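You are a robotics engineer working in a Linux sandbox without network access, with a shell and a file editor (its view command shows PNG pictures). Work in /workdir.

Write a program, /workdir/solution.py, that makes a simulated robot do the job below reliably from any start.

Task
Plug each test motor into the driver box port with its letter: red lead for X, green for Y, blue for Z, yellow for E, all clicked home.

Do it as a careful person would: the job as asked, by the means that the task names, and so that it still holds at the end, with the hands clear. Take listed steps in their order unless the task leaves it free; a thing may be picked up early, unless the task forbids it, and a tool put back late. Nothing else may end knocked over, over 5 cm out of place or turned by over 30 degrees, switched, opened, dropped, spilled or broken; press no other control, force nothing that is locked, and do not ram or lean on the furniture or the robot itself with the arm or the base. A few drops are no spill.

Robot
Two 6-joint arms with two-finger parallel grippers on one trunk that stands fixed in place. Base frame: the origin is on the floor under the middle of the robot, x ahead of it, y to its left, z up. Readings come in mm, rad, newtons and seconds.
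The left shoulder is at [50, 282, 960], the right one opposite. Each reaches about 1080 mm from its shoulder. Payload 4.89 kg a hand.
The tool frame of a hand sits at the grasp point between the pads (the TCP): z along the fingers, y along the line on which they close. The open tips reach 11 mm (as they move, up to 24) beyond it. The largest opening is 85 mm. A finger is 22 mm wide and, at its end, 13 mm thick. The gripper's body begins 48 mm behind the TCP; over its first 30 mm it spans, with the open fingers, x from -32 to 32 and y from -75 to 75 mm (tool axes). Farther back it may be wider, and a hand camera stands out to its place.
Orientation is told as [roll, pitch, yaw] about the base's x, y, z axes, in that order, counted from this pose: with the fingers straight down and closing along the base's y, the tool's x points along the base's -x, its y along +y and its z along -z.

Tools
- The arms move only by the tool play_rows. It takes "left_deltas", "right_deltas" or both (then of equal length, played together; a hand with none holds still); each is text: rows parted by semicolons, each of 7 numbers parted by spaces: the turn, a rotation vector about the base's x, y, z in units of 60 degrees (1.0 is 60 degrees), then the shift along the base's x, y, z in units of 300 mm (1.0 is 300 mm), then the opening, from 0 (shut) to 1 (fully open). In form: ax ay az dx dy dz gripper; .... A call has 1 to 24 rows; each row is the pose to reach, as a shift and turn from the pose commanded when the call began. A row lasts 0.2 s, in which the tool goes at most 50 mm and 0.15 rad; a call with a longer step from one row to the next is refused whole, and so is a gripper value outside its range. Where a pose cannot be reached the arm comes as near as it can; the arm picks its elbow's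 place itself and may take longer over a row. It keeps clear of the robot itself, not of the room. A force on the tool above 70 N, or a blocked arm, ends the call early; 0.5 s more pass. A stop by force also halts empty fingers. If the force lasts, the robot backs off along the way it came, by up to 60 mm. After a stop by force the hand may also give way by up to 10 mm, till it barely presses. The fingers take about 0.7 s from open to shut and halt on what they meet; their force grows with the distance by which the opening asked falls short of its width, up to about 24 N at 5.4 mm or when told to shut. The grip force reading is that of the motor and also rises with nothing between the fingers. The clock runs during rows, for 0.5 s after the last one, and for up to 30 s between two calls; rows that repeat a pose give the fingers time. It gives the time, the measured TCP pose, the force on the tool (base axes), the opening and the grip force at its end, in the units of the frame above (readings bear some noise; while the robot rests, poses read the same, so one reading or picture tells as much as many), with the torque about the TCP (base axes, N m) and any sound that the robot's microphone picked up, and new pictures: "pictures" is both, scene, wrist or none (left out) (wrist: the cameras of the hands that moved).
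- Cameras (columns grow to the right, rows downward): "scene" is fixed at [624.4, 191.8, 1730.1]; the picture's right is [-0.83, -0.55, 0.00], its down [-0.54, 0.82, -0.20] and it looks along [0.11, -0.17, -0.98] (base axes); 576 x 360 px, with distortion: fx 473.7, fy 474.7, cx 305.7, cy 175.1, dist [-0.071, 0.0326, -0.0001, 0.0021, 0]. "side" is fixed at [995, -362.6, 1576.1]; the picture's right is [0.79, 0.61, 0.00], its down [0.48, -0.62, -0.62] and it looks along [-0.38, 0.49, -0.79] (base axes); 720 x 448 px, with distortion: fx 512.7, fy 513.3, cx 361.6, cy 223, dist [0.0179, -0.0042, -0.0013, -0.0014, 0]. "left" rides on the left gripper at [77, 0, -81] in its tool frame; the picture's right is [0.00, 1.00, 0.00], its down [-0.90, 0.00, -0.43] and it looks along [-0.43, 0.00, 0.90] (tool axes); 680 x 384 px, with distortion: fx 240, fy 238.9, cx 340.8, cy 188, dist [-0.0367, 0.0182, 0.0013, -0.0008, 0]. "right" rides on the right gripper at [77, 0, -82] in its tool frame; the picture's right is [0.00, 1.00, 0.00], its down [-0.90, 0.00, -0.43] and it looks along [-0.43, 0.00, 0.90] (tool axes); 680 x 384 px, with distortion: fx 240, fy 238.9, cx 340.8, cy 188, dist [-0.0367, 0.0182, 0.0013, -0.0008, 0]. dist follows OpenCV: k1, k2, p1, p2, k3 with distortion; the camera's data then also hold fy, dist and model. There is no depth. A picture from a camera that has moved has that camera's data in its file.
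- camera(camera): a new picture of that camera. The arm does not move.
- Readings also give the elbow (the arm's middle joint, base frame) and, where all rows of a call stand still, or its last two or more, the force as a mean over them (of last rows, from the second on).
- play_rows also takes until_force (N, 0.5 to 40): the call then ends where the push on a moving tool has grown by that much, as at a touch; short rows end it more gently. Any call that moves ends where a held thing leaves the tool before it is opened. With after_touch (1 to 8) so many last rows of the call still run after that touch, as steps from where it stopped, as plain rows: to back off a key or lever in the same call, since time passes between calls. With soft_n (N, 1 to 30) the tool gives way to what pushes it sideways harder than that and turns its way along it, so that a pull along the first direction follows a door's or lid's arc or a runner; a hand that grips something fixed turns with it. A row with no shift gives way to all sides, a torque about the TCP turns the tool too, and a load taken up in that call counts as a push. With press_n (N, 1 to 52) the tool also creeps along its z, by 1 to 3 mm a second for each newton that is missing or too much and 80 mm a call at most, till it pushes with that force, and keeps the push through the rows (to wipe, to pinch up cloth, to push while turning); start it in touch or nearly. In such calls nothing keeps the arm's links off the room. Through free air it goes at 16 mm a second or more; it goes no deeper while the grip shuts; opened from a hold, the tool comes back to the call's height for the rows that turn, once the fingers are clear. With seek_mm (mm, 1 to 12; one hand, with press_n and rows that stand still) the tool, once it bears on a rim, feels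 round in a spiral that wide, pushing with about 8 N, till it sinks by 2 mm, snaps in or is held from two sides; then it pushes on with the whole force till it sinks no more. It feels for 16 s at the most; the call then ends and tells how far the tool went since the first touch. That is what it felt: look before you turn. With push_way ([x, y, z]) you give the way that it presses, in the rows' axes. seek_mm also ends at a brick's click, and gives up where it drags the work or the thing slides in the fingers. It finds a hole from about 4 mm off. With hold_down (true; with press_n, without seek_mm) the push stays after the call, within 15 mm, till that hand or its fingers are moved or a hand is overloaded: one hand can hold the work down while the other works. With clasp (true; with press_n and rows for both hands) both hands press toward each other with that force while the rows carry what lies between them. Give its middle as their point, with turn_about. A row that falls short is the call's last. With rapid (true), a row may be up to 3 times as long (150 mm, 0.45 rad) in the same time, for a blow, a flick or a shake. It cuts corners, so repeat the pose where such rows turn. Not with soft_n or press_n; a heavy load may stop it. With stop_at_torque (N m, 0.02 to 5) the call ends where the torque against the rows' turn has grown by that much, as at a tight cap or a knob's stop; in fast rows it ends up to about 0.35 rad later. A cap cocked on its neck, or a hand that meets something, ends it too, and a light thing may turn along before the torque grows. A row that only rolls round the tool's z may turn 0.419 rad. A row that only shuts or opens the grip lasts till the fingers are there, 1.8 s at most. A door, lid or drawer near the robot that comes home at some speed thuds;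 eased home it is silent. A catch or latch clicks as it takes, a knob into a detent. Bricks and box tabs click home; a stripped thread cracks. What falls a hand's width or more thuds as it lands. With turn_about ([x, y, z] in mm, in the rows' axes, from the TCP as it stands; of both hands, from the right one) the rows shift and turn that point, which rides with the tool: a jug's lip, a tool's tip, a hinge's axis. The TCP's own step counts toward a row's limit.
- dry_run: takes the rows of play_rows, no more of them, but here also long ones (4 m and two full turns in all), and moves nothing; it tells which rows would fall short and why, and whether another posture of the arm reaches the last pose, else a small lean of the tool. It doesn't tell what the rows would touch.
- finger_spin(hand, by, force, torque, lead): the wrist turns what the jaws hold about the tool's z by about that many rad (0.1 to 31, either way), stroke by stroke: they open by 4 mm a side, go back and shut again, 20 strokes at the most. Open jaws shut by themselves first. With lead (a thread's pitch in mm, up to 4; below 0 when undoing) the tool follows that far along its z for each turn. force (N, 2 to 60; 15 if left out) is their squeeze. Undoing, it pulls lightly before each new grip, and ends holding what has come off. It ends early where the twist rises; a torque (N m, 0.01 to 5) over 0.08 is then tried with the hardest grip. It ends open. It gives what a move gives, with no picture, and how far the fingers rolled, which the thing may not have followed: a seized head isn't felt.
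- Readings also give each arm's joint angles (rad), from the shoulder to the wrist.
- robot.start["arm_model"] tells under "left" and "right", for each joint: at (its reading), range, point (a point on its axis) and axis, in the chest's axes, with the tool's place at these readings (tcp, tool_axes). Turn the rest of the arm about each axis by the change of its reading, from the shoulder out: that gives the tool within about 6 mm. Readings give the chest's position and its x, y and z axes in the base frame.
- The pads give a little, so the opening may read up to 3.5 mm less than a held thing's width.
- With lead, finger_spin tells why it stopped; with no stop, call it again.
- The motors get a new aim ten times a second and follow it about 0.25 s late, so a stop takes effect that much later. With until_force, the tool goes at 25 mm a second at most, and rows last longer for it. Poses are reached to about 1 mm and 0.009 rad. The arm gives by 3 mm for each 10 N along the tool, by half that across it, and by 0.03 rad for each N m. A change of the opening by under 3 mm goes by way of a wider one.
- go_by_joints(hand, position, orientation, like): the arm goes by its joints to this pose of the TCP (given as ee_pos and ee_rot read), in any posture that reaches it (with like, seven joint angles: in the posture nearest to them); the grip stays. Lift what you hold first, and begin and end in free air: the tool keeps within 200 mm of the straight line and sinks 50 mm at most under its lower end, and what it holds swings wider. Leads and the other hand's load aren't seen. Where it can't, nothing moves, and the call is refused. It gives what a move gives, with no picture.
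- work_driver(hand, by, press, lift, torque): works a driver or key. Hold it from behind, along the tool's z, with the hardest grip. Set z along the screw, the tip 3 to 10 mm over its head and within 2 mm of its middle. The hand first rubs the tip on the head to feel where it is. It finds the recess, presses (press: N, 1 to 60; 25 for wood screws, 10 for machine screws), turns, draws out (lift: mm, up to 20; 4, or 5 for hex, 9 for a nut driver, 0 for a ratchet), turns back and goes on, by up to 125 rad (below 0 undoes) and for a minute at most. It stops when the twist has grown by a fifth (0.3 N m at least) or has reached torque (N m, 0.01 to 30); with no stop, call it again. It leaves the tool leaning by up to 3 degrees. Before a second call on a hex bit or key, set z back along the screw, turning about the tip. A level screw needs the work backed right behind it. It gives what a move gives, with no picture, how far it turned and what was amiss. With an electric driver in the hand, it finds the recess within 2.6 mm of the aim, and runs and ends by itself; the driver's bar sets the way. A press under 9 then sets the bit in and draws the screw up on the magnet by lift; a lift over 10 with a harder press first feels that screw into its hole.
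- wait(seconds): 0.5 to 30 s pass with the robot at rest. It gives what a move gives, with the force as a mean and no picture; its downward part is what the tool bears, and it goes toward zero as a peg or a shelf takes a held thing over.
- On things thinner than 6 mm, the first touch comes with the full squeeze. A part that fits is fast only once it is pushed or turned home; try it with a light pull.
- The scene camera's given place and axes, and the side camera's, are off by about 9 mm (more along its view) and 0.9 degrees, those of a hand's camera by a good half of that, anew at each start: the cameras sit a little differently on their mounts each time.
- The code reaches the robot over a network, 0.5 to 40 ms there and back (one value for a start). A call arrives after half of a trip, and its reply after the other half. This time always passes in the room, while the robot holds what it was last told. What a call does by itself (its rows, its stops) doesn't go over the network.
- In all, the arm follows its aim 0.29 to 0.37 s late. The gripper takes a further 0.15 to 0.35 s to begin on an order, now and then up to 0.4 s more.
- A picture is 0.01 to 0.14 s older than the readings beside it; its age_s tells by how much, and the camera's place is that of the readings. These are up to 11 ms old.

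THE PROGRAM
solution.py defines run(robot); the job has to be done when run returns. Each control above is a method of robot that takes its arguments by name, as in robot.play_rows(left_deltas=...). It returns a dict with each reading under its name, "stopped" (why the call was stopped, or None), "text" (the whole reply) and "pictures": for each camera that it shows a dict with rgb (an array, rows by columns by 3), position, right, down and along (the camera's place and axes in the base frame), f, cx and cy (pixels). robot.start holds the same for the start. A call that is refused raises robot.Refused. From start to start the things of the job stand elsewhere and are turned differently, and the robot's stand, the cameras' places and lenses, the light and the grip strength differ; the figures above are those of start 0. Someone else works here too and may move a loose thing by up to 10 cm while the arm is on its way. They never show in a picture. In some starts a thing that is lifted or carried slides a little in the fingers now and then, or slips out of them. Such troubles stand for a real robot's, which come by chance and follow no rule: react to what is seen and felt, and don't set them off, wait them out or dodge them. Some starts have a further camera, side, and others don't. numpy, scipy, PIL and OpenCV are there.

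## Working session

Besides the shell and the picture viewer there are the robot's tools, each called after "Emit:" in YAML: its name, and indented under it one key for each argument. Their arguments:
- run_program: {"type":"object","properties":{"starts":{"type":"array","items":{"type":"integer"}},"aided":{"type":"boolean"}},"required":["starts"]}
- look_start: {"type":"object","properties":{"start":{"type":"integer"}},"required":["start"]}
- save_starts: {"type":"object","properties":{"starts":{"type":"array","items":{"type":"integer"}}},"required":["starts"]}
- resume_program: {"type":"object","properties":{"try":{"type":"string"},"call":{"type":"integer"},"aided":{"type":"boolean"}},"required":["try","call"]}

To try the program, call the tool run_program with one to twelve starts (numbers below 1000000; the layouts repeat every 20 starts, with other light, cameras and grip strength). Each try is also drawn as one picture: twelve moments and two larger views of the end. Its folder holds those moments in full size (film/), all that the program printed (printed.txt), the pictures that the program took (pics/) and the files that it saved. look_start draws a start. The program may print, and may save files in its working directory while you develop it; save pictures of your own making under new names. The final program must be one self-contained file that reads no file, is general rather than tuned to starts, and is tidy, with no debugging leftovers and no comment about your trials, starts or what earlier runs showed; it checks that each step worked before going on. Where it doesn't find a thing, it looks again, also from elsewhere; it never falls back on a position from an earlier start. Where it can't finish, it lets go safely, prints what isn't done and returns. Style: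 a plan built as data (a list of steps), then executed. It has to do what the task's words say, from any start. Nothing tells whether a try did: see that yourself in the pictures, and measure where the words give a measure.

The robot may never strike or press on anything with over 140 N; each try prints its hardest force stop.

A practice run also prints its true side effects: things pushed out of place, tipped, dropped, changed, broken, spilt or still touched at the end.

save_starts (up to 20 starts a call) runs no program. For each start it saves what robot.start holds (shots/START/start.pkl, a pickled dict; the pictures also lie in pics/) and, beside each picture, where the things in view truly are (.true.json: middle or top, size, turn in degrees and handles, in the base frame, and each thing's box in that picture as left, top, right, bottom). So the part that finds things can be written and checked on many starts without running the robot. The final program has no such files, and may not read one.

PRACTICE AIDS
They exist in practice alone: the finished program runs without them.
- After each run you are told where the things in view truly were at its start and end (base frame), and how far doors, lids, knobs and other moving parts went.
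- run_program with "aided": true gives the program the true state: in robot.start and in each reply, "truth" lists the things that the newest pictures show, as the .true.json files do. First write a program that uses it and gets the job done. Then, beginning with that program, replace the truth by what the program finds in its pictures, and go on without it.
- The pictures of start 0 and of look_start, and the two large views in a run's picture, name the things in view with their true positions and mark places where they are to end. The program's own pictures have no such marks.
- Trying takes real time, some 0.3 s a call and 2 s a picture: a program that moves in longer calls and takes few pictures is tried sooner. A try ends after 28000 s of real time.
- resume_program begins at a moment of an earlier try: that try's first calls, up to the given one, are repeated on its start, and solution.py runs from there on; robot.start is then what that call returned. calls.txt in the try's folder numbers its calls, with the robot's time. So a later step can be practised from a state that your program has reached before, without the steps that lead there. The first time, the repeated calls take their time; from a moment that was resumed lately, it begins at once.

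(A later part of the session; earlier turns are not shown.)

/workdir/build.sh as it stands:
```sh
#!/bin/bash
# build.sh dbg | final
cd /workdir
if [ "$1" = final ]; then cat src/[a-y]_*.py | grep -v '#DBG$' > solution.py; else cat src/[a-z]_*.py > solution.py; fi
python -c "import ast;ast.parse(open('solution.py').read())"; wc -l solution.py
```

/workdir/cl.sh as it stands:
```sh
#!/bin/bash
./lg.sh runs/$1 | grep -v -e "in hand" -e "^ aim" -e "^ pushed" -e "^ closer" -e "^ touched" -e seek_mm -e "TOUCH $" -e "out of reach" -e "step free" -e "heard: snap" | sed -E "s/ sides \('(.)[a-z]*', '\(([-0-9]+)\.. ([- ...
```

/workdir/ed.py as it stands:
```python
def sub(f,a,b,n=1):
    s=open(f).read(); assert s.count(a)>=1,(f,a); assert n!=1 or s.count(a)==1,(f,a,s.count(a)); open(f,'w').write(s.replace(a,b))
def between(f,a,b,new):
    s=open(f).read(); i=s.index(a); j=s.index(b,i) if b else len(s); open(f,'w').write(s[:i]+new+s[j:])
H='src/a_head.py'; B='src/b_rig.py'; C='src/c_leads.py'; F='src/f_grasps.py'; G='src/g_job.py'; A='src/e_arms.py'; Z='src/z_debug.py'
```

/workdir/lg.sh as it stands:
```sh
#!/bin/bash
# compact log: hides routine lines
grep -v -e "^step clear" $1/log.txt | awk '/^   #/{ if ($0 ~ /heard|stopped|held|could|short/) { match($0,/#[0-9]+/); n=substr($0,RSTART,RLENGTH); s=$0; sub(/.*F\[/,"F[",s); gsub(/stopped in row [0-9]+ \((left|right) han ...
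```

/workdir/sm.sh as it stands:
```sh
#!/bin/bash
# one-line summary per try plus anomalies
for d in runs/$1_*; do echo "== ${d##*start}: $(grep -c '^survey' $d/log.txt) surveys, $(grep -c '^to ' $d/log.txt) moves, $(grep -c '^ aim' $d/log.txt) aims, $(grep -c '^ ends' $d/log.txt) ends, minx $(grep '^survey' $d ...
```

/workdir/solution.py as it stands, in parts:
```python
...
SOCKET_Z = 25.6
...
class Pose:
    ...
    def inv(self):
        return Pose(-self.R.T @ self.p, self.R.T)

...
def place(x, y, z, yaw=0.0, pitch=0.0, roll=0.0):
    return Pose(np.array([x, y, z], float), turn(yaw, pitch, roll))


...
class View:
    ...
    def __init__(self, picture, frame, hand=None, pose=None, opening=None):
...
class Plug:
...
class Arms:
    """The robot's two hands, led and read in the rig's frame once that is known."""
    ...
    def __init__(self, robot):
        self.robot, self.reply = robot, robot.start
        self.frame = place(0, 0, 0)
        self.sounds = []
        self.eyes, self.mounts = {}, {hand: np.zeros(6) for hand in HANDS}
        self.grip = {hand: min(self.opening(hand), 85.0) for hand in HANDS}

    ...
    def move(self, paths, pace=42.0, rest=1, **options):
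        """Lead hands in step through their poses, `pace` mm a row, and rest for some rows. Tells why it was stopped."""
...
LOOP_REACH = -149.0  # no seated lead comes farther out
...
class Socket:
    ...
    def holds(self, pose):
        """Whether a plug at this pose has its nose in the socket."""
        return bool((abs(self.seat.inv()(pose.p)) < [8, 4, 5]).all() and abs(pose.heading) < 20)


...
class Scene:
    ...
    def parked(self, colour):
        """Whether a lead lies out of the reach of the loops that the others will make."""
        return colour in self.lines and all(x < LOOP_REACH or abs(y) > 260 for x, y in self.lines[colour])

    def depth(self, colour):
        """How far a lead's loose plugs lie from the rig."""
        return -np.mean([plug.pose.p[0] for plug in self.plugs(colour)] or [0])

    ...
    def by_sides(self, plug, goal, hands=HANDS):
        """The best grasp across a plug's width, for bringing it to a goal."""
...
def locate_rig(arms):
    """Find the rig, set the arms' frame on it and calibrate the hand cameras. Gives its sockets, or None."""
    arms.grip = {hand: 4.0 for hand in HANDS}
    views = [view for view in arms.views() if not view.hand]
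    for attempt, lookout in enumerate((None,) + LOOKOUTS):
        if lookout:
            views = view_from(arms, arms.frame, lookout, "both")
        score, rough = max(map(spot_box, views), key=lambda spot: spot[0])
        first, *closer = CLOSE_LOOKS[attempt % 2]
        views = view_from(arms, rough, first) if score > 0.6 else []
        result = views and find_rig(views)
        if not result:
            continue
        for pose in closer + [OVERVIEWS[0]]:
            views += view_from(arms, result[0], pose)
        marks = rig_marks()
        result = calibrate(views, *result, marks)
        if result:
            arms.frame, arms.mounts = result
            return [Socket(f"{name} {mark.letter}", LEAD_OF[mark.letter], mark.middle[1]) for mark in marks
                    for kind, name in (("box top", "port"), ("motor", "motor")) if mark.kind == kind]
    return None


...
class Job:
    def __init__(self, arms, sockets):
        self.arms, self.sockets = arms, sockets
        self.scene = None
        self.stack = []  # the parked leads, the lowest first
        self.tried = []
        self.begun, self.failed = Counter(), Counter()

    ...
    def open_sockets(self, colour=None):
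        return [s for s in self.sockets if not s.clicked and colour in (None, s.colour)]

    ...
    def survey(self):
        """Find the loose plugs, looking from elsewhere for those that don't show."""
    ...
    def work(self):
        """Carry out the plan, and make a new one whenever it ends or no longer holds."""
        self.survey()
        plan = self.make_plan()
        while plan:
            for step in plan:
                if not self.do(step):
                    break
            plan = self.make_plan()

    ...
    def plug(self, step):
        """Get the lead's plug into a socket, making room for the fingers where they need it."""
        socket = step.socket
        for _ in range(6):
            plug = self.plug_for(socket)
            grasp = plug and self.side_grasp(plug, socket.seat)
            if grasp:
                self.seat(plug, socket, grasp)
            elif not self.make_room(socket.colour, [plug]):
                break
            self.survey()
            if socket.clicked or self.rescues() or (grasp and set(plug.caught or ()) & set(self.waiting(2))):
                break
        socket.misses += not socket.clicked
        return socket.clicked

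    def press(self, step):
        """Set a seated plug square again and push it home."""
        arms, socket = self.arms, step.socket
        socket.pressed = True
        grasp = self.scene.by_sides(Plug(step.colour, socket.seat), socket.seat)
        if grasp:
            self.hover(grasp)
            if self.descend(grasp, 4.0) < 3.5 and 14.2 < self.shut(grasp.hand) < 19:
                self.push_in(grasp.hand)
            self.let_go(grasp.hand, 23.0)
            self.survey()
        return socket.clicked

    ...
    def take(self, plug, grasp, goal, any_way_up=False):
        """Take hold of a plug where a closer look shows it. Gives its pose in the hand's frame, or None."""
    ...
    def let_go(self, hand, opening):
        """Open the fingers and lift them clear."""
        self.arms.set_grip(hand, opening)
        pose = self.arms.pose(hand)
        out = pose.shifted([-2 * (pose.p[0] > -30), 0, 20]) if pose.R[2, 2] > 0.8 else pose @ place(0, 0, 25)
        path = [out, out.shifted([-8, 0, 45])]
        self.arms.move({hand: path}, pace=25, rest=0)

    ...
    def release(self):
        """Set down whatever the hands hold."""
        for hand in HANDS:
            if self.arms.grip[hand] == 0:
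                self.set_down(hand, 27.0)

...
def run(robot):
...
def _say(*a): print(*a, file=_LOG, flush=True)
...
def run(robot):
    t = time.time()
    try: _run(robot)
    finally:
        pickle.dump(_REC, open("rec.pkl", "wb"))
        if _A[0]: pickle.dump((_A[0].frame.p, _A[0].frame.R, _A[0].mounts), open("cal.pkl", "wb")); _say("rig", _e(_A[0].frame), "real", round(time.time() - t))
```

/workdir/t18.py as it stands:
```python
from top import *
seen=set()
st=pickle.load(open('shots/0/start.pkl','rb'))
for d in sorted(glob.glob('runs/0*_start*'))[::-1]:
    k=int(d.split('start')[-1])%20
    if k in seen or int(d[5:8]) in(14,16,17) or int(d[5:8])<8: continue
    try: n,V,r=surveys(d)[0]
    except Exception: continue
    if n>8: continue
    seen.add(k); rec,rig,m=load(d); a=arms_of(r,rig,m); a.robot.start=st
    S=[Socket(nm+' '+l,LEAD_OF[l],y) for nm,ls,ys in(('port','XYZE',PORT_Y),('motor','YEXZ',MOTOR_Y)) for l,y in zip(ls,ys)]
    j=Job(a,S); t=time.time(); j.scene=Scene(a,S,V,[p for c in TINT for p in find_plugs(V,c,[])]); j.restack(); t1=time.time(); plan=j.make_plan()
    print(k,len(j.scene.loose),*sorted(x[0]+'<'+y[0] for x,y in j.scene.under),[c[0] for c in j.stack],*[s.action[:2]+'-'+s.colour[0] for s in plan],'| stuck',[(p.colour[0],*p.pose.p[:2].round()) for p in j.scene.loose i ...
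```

Emit:
run_program:
  starts: [181,182,184,185,186,192,193,194,198,237,216,257]
  aided: true

```text
start 181: the program ran to its end; ended at 631 s after 257 calls; force stops 0; side effects: none; picture: runs/025_start181/film.png
truly, at the start (base frame, mm): red motor lead middle [800.0, 98.0, 742.0]; red plug middle [812.0, 288.0, 746.0], turned -3.0 degrees; red plug middle [789.0, -91.0, 746.0], turned 177.0 degrees; green motor lead middle [761.0, 160.0, 743.0]; green plug middle [732.0, 341.0, 746.0], turned 21.0 degrees; green plug middle [715.0, -20.0, 746.0], turned 151.0 degrees; blue motor lead middle [720.0, 70.0, 742.0]; blue plug middle [694.0, 258.0, 746.0], turned 5.0 degrees; blue plug middle [730.0, -117.0, 746.0], turned 174.0 degrees; yellow motor lead middle [874.0, 73.0, 742.0]; yellow plug middle [866.0, 263.0, 746.0], turned 2.0 degrees; yellow plug middle [881.0, -117.0, 746.0], turned -178.0 degrees; flank rib middle [737.0, -303.0, 778.0], turned -90.0 degrees; loin rib middle [737.0, -395.0, 773.0], turned -90.0 degrees; chest rib middle [849.0, -303.0, 781.0], turned -90.0 degrees
truly, at the end (base frame, mm): red motor lead middle [791.0, 26.0, 750.0]; red plug middle [880.0, 126.0, 766.0], turned -90.0 degrees; red plug middle [880.0, -80.0, 766.0], turned -90.0 degrees; green motor lead middle [809.0, 169.0, 756.0]; green plug middle [880.0, 295.0, 766.0], turned -89.0 degrees; green plug middle [880.0, 89.0, 767.0], turned -90.0 degrees; blue motor lead middle [804.0, -28.0, 757.0]; blue plug middle [880.0, 51.0, 766.0], turned -91.0 degrees; blue plug middle [880.0, -156.0, 766.0], turned -90.0 degrees; yellow motor lead middle [790.0, 119.0, 752.0]; yellow plug middle [880.0, 220.0, 766.0], turned -90.0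 degrees; yellow plug middle [880.0, 13.0, 766.0], turned -90.0 degrees; flank rib middle [737.0, -303.0, 778.0], turned -90.0 degrees; chest rib middle [849.0, -303.0, 781.0], turned -90.0 degrees; neck frill middle [905.0, -307.0, 780.0], turned -90.0 degrees; loin rib middle [737.0, -395.0, 773.0], turned -90.0 degrees
All four leads are clicked home.

start 182: the program ran to its end; ended at 596 s after 243 calls; force stops 0; side effects: none; picture: runs/025_start182/film.png
truly, at the start (base frame, mm): red motor lead middle [816.0, 168.0, 742.0]; red plug middle [800.0, 357.0, 746.0], turned 6.0 degrees; red plug middle [822.0, -21.0, 746.0], turned -179.0 degrees; green motor lead middle [650.0, 141.0, 742.0]; green plug middle [642.0, 331.0, 746.0], turned 3.0 degrees; green plug middle [659.0, -49.0, 746.0], turned -177.0 degrees; blue motor lead middle [696.0, 73.0, 742.0]; blue plug middle [701.0, 263.0, 746.0], turned -2.0 degrees; blue plug middle [691.0, -117.0, 746.0], turned 178.0 degrees; yellow motor lead middle [790.0, 100.0, 742.0]; yellow plug middle [768.0, 288.0, 746.0], turned 8.0 degrees; yellow plug middle [806.0, -89.0, 746.0], turned -177.0 degrees; flank rib middle [687.0, -253.0, 778.0], turned -90.0 degrees; loin rib middle [687.0, -345.0, 773.0], turned -90.0 degrees; chest rib middle [799.0, -253.0, 781.0], turned -90.0 degrees
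truly, at the end (base frame, mm): red motor lead middle [741.0, 78.0, 752.0]; red plug middle [830.0, 177.0, 766.0], turned -90.0 degrees; red plug middle [830.0, -30.0, 766.0], turned -90.0 degrees; green motor lead middle [740.0, 242.0, 753.0]; green plug middle [830.0, 345.0, 766.0], turned -90.0 degrees; green plug middle [830.0, 139.0, 766.0], turned -90.0 degrees; blue motor lead middle [740.0, -1.0, 753.0]; blue plug middle [830.0, 101.0, 766.0], turned -90.0 degrees; blue plug middle [830.0, -105.0, 766.0], turned -90.0 degrees; yellow motor lead middle [740.0, 165.0, 752.0]; yellow plug middle [830.0, 269.0, 766.0], turned -90.0 degrees; yellow plug middle [830.0, 63.0, 766.0], turned -90.0 degrees; flank rib middle [687.0, -253.0, 778.0], turned -90.0 degrees; chest rib middle [799.0, -253.0, 781.0], turned -90.0 degrees; neck frill middle [855.0, -257.0, 780.0], turned -90.0 degrees; loin rib middle [687.0, -345.0, 773.0], turned -90.0 degrees
All four leads are clicked home.

start 184: the program ran to its end; ended at 540 s after 226 calls; force stops 0; side effects: none; picture: runs/025_start184/film.png
truly, at the start (base frame, mm): red motor lead middle [791.0, 60.0, 742.0]; red plug middle [799.0, 250.0, 746.0], turned -2.0 degrees; red plug middle [783.0, -130.0, 746.0], turned 178.0 degrees; green motor lead middle [726.0, 178.0, 742.0]; green plug middle [750.0, 366.0, 746.0], turned -7.0 degrees; green plug middle [703.0, -11.0, 746.0], turned 173.0 degrees; blue motor lead middle [787.0, 238.0, 742.0]; blue plug middle [827.0, 424.0, 746.0], turned -12.0 degrees; blue plug middle [747.0, 53.0, 746.0], turned 168.0 degrees; yellow motor lead middle [817.0, 136.0, 742.0]; yellow plug middle [820.0, 326.0, 746.0], turned -4.0 degrees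; yellow plug middle [821.0, -54.0, 746.0], turned -179.0 degrees; flank rib middle [737.0, -253.0, 778.0], turned -90.0 degrees; loin rib middle [737.0, -345.0, 773.0], turned -90.0 degrees; chest rib middle [849.0, -253.0, 781.0], turned -90.0 degrees
truly, at the end (base frame, mm): red motor lead middle [790.0, 71.0, 752.0]; red plug middle [880.0, 177.0, 766.0], turned -90.0 degrees; red plug middle [880.0, -30.0, 766.0], turned -90.0 degrees; green motor lead middle [790.0, 242.0, 753.0]; green plug middle [880.0, 345.0, 766.0], turned -90.0 degrees; green plug middle [880.0, 139.0, 766.0], turned -90.0 degrees; blue motor lead middle [790.0, -1.0, 754.0]; blue plug middle [880.0, 101.0, 766.0], turned -90.0 degrees; blue plug middle [880.0, -105.0, 766.0], turned -90.0 degrees; yellow motor lead middle [791.0, 161.0, 752.0]; yellow plug middle [880.0, 269.0, 766.0], turned -90.0 degrees; yellow plug middle [880.0, 63.0, 766.0], turned -90.0 degrees; flank rib middle [737.0, -253.0, 778.0], turned -90.0 degrees; chest rib middle [849.0, -253.0, 781.0], turned -90.0 degrees; neck frill middle [905.0, -257.0, 780.0], turned -90.0 degrees; loin rib middle [737.0, -345.0, 773.0], turned -90.0 degrees
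All four leads are clicked home.

start 185: the program ran to its end; ended at 464 s after 182 calls; force stops 0; side effects: none; picture: runs/025_start185/film.png
truly, at the start (base frame, mm): red motor lead middle [771.0, 135.0, 742.0]; red plug middle [747.0, 324.0, 746.0], turned 7.0 degrees; red plug middle [794.0, -53.0, 746.0], turned -173.0 degrees; green motor lead middle [705.0, -52.0, 742.0]; green plug middle [716.0, 138.0, 746.0], turned -3.0 degrees; green plug middle [694.0, -242.0, 746.0], turned 177.0 degrees; blue motor lead middle [726.0, 10.0, 742.0]; blue plug middle [735.0, 199.0, 746.0], turned -3.0 degrees; blue plug middle [717.0, -180.0, 746.0], turned 177.0 degrees; yellow motor lead middle [834.0, 46.0, 742.0]; yellow plug middle [840.0, 236.0, 746.0], turned -2.0 degrees; yellow plug middle [829.0, -144.0, 746.0], turned 178.0 degrees; flank rib middle [737.0, -303.0, 778.0], turned -90.0 degrees; loin rib middle [737.0, -395.0, 773.0], turned -90.0 degrees; chest rib middle [849.0, -303.0, 781.0], turned -90.0 degrees; dinosaur spine middle [793.0, -425.0, 772.0], turned -90.0 degrees
truly, at the end (base frame, mm): red motor lead middle [790.0, 23.0, 754.0]; red plug middle [880.0, 126.0, 766.0], turned -90.0 degrees; red plug middle [880.0, -80.0, 766.0], turned -90.0 degrees; green motor lead middle [790.0, 192.0, 754.0]; green plug middle [880.0, 295.0, 766.0], turned -90.0 degrees; green plug middle [880.0, 89.0, 766.0], turned -90.0 degrees; blue motor lead middle [791.0, -44.0, 752.0]; blue plug middle [880.0, 51.0, 766.0], turned -90.0 degrees; blue plug middle [880.0, -155.0, 766.0], turned -90.0 degrees; yellow motor lead middle [791.0, 111.0, 752.0]; yellow plug middle [880.0, 219.0, 766.0], turned -90.0 degrees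; yellow plug middle [880.0, 13.0, 766.0], turned -90.0 degrees; flank rib middle [737.0, -303.0, 778.0], turned -90.0 degrees; chest rib middle [849.0, -303.0, 781.0], turned -90.0 degrees; neck frill middle [905.0, -307.0, 780.0], turned -90.0 degrees; loin rib middle [737.0, -395.0, 773.0], turned -90.0 degrees
All four leads are clicked home.

start 186: the program ran to its end; ended at 560 s after 226 calls; force stops 0; side effects: none; picture: runs/025_start186/film.png
truly, at the start (base frame, mm): red motor lead middle [827.0, 122.0, 742.0]; red plug middle [832.0, 312.0, 746.0], turned -1.0 degrees; red plug middle [823.0, -68.0, 746.0], turned 179.0 degrees; green motor lead middle [648.0, 102.0, 742.0]; green plug middle [663.0, 291.0, 746.0], turned -5.0 degrees; green plug middle [633.0, -88.0, 746.0], turned 175.0 degrees; blue motor lead middle [730.0, -17.0, 744.0]; blue plug middle [700.0, 166.0, 746.0], turned -3.0 degrees; blue plug middle [785.0, -197.0, 746.0], turned -167.0 degrees; yellow motor lead middle [752.0, 89.0, 742.0]; yellow plug middle [769.0, 277.0, 746.0], turned -5.0 degrees; yellow plug middle [722.0, -99.0, 746.0], turned 171.0 degrees; flank rib middle [687.0, -303.0, 778.0], turned -90.0 degrees; loin rib middle [687.0, -395.0, 773.0], turned -90.0 degrees; chest rib middle [799.0, -303.0, 781.0], turned -90.0 degrees; dinosaur spine middle [743.0, -425.0, 772.0], turned -90.0 degrees
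truly, at the end (base frame, mm): red motor lead middle [741.0, 28.0, 751.0]; red plug middle [830.0, 126.0, 766.0], turned -90.0 degrees; red plug middle [830.0, -80.0, 766.0], turned -90.0 degrees; green motor lead middle [740.0, 194.0, 753.0]; green plug middle [830.0, 295.0, 766.0], turned -90.0 degrees; green plug middle [830.0, 89.0, 766.0], turned -90.0 degrees; blue motor lead middle [740.0, -55.0, 752.0]; blue plug middle [830.0, 50.0, 766.0], turned -90.0 degrees; blue plug middle [830.0, -155.0, 766.0], turned -90.0 degrees; yellow motor lead middle [742.0, 106.0, 753.0]; yellow plug middle [830.0, 220.0, 766.0], turned -90.0 degrees; yellow plug middle [830.0, 13.0, 766.0], turned -90.0 degrees; flank rib middle [687.0, -303.0, 778.0], turned -90.0 degrees; chest rib middle [799.0, -303.0, 781.0], turned -90.0 degrees; neck frill middle [855.0, -307.0, 780.0], turned -90.0 degrees; loin rib middle [687.0, -395.0, 773.0], turned -90.0 degrees
All four leads are clicked home.

start 192: the program ran to its end; ended at 502 s after 197 calls; force stops 0; side effects: none; picture: runs/025_start192/film.png
truly, at the start (base frame, mm): red motor lead middle [858.0, -22.0, 742.0]; red plug middle [859.0, 168.0, 746.0], turned 0.0 degrees; red plug middle [857.0, -212.0, 746.0], turned 180.0 degrees; green motor lead middle [747.0, 8.0, 745.0]; green plug middle [721.0, 193.0, 746.0], turned 16.0 degrees; green plug middle [752.0, -181.0, 746.0], turned -178.0 degrees; blue motor lead middle [741.0, 74.0, 743.0]; blue plug middle [741.0, 263.0, 746.0], turned 1.0 degrees; blue plug middle [730.0, -113.0, 746.0], turned 166.0 degrees; yellow motor lead middle [814.0, -1.0, 742.0]; yellow plug middle [814.0, 189.0, 746.0], turned 0.0 degrees; yellow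 plug middle [815.0, -191.0, 746.0], turned -180.0 degrees; flank rib middle [737.0, -303.0, 778.0], turned -90.0 degrees; chest rib middle [849.0, -303.0, 781.0], turned -90.0 degrees; loin rib middle [737.0, -395.0, 773.0], turned -90.0 degrees; dinosaur spine middle [793.0, -425.0, 772.0], turned -90.0 degrees
truly, at the end (base frame, mm): red motor lead middle [791.0, 28.0, 752.0]; red plug middle [880.0, 126.0, 766.0], turned -90.0 degrees; red plug middle [880.0, -80.0, 766.0], turned -90.0 degrees; green motor lead middle [790.0, 191.0, 754.0]; green plug middle [880.0, 295.0, 766.0], turned -90.0 degrees; green plug middle [880.0, 88.0, 766.0], turned -90.0 degrees; blue motor lead middle [789.0, -53.0, 754.0]; blue plug middle [880.0, 50.0, 766.0], turned -90.0 degrees; blue plug middle [880.0, -155.0, 766.0], turned -90.0 degrees; yellow motor lead middle [790.0, 114.0, 753.0]; yellow plug middle [880.0, 219.0, 766.0], turned -90.0 degrees; yellow plug middle [880.0, 13.0, 767.0], turned -90.0 degrees; flank rib middle [737.0, -303.0, 778.0], turned -90.0 degrees; chest rib middle [849.0, -303.0, 781.0], turned -90.0 degrees; neck frill middle [905.0, -307.0, 780.0], turned -90.0 degrees; loin rib middle [737.0, -395.0, 773.0], turned -90.0 degrees
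All four leads are clicked home.

start 193: the program ran to its end; ended at 491 s after 202 calls; force stops 0; side effects: none; picture: runs/025_start193/film.png
truly, at the start (base frame, mm): red motor lead middle [764.0, 198.0, 742.0]; red plug middle [788.0, 387.0, 746.0], turned -7.0 degrees; red plug middle [742.0, 10.0, 746.0], turned 175.0 degrees; green motor lead middle [667.0, 128.0, 742.0]; green plug middle [659.0, 318.0, 746.0], turned 1.0 degrees; green plug middle [677.0, -62.0, 746.0], turned -177.0 degrees; blue motor lead middle [718.0, 33.0, 742.0]; blue plug middle [679.0, 219.0, 746.0], turned 11.0 degrees; blue plug middle [756.0, -153.0, 746.0], turned -168.0 degrees; yellow motor lead middle [812.0, 9.0, 742.0]; yellow plug middle [804.0, 199.0, 746.0], turned 2.0 degrees; yellow plug middle [820.0, -181.0, 746.0], turned -178.0 degrees; flank rib middle [687.0, -303.0, 778.0], turned -90.0 degrees; chest rib middle [799.0, -303.0, 781.0], turned -90.0 degrees; loin rib middle [687.0, -395.0, 773.0], turned -90.0 degrees
truly, at the end (base frame, mm): red motor lead middle [739.0, 22.0, 755.0]; red plug middle [830.0, 127.0, 766.0], turned -90.0 degrees; red plug middle [830.0, -80.0, 766.0], turned -90.0 degrees; green motor lead middle [740.0, 190.0, 753.0]; green plug middle [830.0, 294.0, 766.0], turned -90.0 degrees; green plug middle [830.0, 89.0, 766.0], turned -90.0 degrees; blue motor lead middle [740.0, -50.0, 752.0]; blue plug middle [830.0, 51.0, 766.0], turned -90.0 degrees; blue plug middle [830.0, -155.0, 766.0], turned -90.0 degrees; yellow motor lead middle [741.0, 111.0, 752.0]; yellow plug middle [830.0, 220.0, 766.0], turned -90.0 degrees; yellow plug middle [830.0, 13.0, 766.0], turned -90.0 degrees;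 flank rib middle [687.0, -303.0, 778.0], turned -90.0 degrees; chest rib middle [799.0, -303.0, 781.0], turned -90.0 degrees; neck frill middle [855.0, -307.0, 780.0], turned -90.0 degrees; loin rib middle [687.0, -395.0, 773.0], turned -90.0 degrees
All four leads are clicked home.

start 194: the program ran to its end; ended at 437 s after 180 calls; force stops 0; side effects: none; picture: runs/025_start194/film.png
truly, at the start (base frame, mm): red motor lead middle [727.0, 74.0, 744.0]; red plug middle [737.0, 255.0, 746.0], turned -21.0 degrees; red plug middle [755.0, -110.0, 746.0], turned -175.0 degrees; green motor lead middle [662.0, 95.0, 742.0]; green plug middle [672.0, 285.0, 746.0], turned -3.0 degrees; green plug middle [652.0, -94.0, 746.0], turned 177.0 degrees; blue motor lead middle [718.0, 214.0, 743.0]; blue plug middle [769.0, 397.0, 746.0], turned -16.0 degrees; blue plug middle [665.0, 33.0, 746.0], turned 162.0 degrees; yellow motor lead middle [755.0, 121.0, 742.0]; yellow plug middle [793.0, 305.0, 746.0], turned -9.0 degrees; yellow plug middle [712.0, -63.0, 746.0], turned 170.0 degrees; flank rib middle [687.0, -253.0, 778.0], turned -90.0 degrees; chest rib middle [799.0, -253.0, 781.0], turned -90.0 degrees; loin rib middle [687.0, -345.0, 773.0], turned -90.0 degrees; dinosaur spine middle [743.0, -375.0, 772.0], turned -90.0 degrees
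truly, at the end (base frame, mm): red motor lead middle [741.0, 69.0, 752.0]; red plug middle [829.0, 176.0, 766.0], turned -89.0 degrees; red plug middle [830.0, -31.0, 766.0], turned -90.0 degrees; green motor lead middle [740.0, 241.0, 754.0]; green plug middle [830.0, 345.0, 766.0], turned -90.0 degrees; green plug middle [830.0, 139.0, 766.0], turned -90.0 degrees; blue motor lead middle [745.0, 12.0, 756.0]; blue plug middle [830.0, 100.0, 766.0], turned -90.0 degrees; blue plug middle [830.0, -105.0, 766.0], turned -90.0 degrees; yellow motor lead middle [741.0, 162.0, 752.0]; yellow plug middle [830.0, 269.0, 766.0], turned -90.0 degrees; yellow plug middle [830.0, 63.0, 766.0], turned -90.0 degrees; flank rib middle [687.0, -253.0, 778.0], turned -90.0 degrees; chest rib middle [799.0, -253.0, 781.0], turned -90.0 degrees; neck frill middle [855.0, -257.0, 780.0], turned -90.0 degrees; loin rib middle [687.0, -345.0, 773.0], turned -90.0 degrees
All four leads are clicked home.

start 198: the program ran to its end; ended at 452 s after 187 calls; force stops 0; side effects: none; picture: runs/025_start198/film.png
truly, at the start (base frame, mm): red motor lead middle [820.0, 175.0, 742.0]; red plug middle [857.0, 361.0, 746.0], turned 0.0 degrees; red plug middle [788.0, -11.0, 746.0], turned -175.0 degrees; green motor lead middle [693.0, 107.0, 742.0]; green plug middle [689.0, 297.0, 746.0], turned 1.0 degrees; green plug middle [697.0, -83.0, 746.0], turned -179.0 degrees; blue motor lead middle [732.0, 2.0, 742.0]; blue plug middle [766.0, 189.0, 746.0], turned -10.0 degrees; blue plug middle [698.0, -185.0, 746.0], turned 170.0 degrees; yellow motor lead middle [835.0, 96.0, 744.0]; yellow plug middle [799.0, 283.0, 746.0], turned 12.0 degrees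; yellow plug middle [865.0, -91.0, 746.0], turned -170.0 degrees; flank rib middle [737.0, -303.0, 778.0], turned -90.0 degrees; loin rib middle [737.0, -395.0, 773.0], turned -90.0 degrees; chest rib middle [849.0, -303.0, 781.0], turned -90.0 degrees
truly, at the end (base frame, mm): red motor lead middle [791.0, 28.0, 752.0]; red plug middle [880.0, 127.0, 766.0], turned -90.0 degrees; red plug middle [880.0, -80.0, 766.0], turned -90.0 degrees; green motor lead middle [790.0, 194.0, 752.0]; green plug middle [880.0, 295.0, 766.0], turned -90.0 degrees; green plug middle [880.0, 89.0, 766.0], turned -90.0 degrees; blue motor lead middle [791.0, -43.0, 753.0]; blue plug middle [880.0, 51.0, 766.0], turned -90.0 degrees; blue plug middle [880.0, -155.0, 766.0], turned -90.0 degrees; yellow motor lead middle [791.0, 109.0, 752.0]; yellow plug middle [880.0, 220.0, 766.0], turned -90.0 degrees; yellow plug middle [880.0, 13.0, 766.0], turned -90.0 degrees; flank rib middle [737.0, -303.0, 778.0], turned -90.0 degrees; chest rib middle [849.0, -303.0, 781.0], turned -90.0 degrees; neck frill middle [905.0, -307.0, 780.0], turned -90.0 degrees; loin rib middle [737.0, -395.0, 773.0], turned -90.0 degrees
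All four leads are clicked home.

start 237: the program ran to its end; ended at 629 s after 265 calls; force stops 0; side effects: none; picture: runs/025_start237/film.png
truly, at the start (base frame, mm): red motor lead middle [777.0, 213.0, 744.0]; red plug middle [802.0, 401.0, 746.0], turned -4.0 degrees; red plug middle [731.0, 29.0, 746.0], turned 164.0 degrees; green motor lead middle [688.0, 81.0, 742.0]; green plug middle [640.0, 265.0, 746.0], turned 7.0 degrees; green plug middle [745.0, -101.0, 746.0], turned -168.0 degrees; blue motor lead middle [703.0, 218.0, 744.0]; blue plug middle [744.0, 404.0, 746.0], turned -10.0 degrees; blue plug middle [650.0, 36.0, 746.0], turned 161.0 degrees; yellow motor lead middle [766.0, 140.0, 743.0]; yellow plug middle [728.0, 326.0, 750.0], turned 5.0 degrees; yellow plug middle [807.0, -46.0, 746.0], turned -176.0 degrees; flank rib middle [687.0, -253.0, 778.0], turned -90.0 degrees; chest rib middle [799.0, -253.0, 781.0], turned -90.0 degrees; loin rib middle [687.0, -345.0, 773.0], turned -90.0 degrees; neck frill middle [855.0, -257.0, 780.0], turned -90.0 degrees
truly, at the end (base frame, mm): red motor lead middle [740.0, 74.0, 754.0]; red plug middle [830.0, 176.0, 766.0], turned -90.0 degrees; red plug middle [830.0, -30.0, 766.0], turned -90.0 degrees; green motor lead middle [740.0, 243.0, 753.0]; green plug middle [830.0, 344.0, 766.0], turned -90.0 degrees; green plug middle [830.0, 138.0, 766.0], turned -90.0 degrees; blue motor lead middle [740.0, 2.0, 752.0]; blue plug middle [830.0, 101.0, 766.0], turned -90.0 degrees; blue plug middle [830.0, -105.0, 766.0], turned -90.0 degrees; yellow motor lead middle [742.0, 158.0, 753.0]; yellow plug middle [830.0, 269.0, 766.0], turned -90.0 degrees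; yellow plug middle [830.0, 63.0, 766.0], turned -90.0 degrees; flank rib middle [687.0, -253.0, 778.0], turned -90.0 degrees; chest rib middle [799.0, -253.0, 781.0], turned -90.0 degrees; neck frill middle [855.0, -257.0, 780.0], turned -90.0 degrees; loin rib middle [687.0, -345.0, 773.0], turned -90.0 degrees
All four leads are clicked home.

start 216: the program ran to its end; ended at 688 s after 291 calls; force stops 0; side effects: none; picture: runs/025_start216/film.png
truly, at the start (base frame, mm): red motor lead middle [825.0, 232.0, 744.0]; red plug middle [754.0, 406.0, 746.0], turned 18.0 degrees; red plug middle [879.0, 53.0, 746.0], turned -172.0 degrees; green motor lead middle [794.0, 3.0, 743.0]; green plug middle [674.0, 122.0, 746.0], turned 71.0 degrees; green plug middle [818.0, -175.0, 746.0], turned 172.0 degrees; blue motor lead middle [811.0, 40.0, 744.0]; blue plug middle [876.0, 218.0, 746.0], turned -19.0 degrees; blue plug middle [763.0, -143.0, 746.0], turned 169.0 degrees; yellow motor lead middle [804.0, 113.0, 745.0]; yellow plug middle [864.0, 291.0, 747.0], turned -10.0 degrees; yellow plug middle [730.0, -60.0, 746.0], turned 161.0 degrees; flank rib middle [737.0, -253.0, 778.0], turned -90.0 degrees; loin rib middle [737.0, -345.0, 773.0], turned -90.0 degrees; chest rib middle [849.0, -253.0, 781.0], turned -90.0 degrees; dinosaur spine middle [793.0, -375.0, 772.0], turned -90.0 degrees
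truly, at the end (base frame, mm): red motor lead middle [791.0, 81.0, 754.0]; red plug middle [880.0, 176.0, 766.0], turned -90.0 degrees; red plug middle [880.0, -30.0, 766.0], turned -90.0 degrees; green motor lead middle [790.0, 239.0, 753.0]; green plug middle [880.0, 345.0, 766.0], turned -90.0 degrees; green plug middle [880.0, 139.0, 767.0], turned -90.0 degrees; blue motor lead middle [790.0, -3.0, 752.0]; blue plug middle [880.0, 101.0, 766.0], turned -90.0 degrees; blue plug middle [880.0, -105.0, 766.0], turned -90.0 degrees; yellow motor lead middle [790.0, 168.0, 753.0]; yellow plug middle [880.0, 269.0, 766.0], turned -90.0 degrees; yellow plug middle [880.0, 63.0, 766.0], turned -90.0 degrees; flank rib middle [737.0, -253.0, 778.0], turned -90.0 degrees; chest rib middle [849.0, -253.0, 781.0], turned -90.0 degrees; neck frill middle [905.0, -257.0, 780.0], turned -90.0 degrees; loin rib middle [737.0, -345.0, 773.0], turned -90.0 degrees
All four leads are clicked home.

start 257: the program ran to its end; ended at 618 s after 255 calls; force stops 0; side effects: none; picture: runs/025_start257/film.png
truly, at the start (base frame, mm): red motor lead middle [777.0, 213.0, 744.0]; red plug middle [802.0, 401.0, 746.0], turned -4.0 degrees; red plug middle [731.0, 29.0, 746.0], turned 164.0 degrees; green motor lead middle [688.0, 81.0, 742.0]; green plug middle [640.0, 265.0, 746.0], turned 7.0 degrees; green plug middle [745.0, -101.0, 746.0], turned -168.0 degrees; blue motor lead middle [703.0, 218.0, 744.0]; blue plug middle [744.0, 404.0, 746.0], turned -10.0 degrees; blue plug middle [650.0, 36.0, 746.0], turned 161.0 degrees; yellow motor lead middle [766.0, 140.0, 743.0]; yellow plug middle [728.0, 326.0, 750.0], turned 5.0 degrees;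 yellow plug middle [807.0, -46.0, 746.0], turned -176.0 degrees; flank rib middle [687.0, -253.0, 778.0], turned -90.0 degrees; loin rib middle [687.0, -345.0, 773.0], turned -90.0 degrees; chest rib middle [799.0, -253.0, 781.0], turned -90.0 degrees; dinosaur spine middle [743.0, -375.0, 772.0], turned -90.0 degrees
truly, at the end (base frame, mm): red motor lead middle [740.0, 75.0, 754.0]; red plug middle [830.0, 177.0, 766.0], turned -90.0 degrees; red plug middle [830.0, -30.0, 766.0], turned -90.0 degrees; green motor lead middle [740.0, 244.0, 753.0]; green plug middle [830.0, 345.0, 766.0], turned -90.0 degrees; green plug middle [830.0, 139.0, 766.0], turned -90.0 degrees; blue motor lead middle [740.0, 2.0, 752.0]; blue plug middle [830.0, 101.0, 766.0], turned -90.0 degrees; blue plug middle [830.0, -105.0, 766.0], turned -90.0 degrees; yellow motor lead middle [742.0, 158.0, 753.0]; yellow plug middle [830.0, 270.0, 766.0], turned -90.0 degrees; yellow plug middle [830.0, 63.0, 766.0], turned -90.0 degrees; flank rib middle [687.0, -253.0, 778.0], turned -90.0 degrees; chest rib middle [799.0, -253.0, 781.0], turned -90.0 degrees; neck frill middle [855.0, -257.0, 780.0], turned -90.0 degrees; loin rib middle [687.0, -345.0, 773.0], turned -90.0 degrees
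All four leads are clicked home.
```

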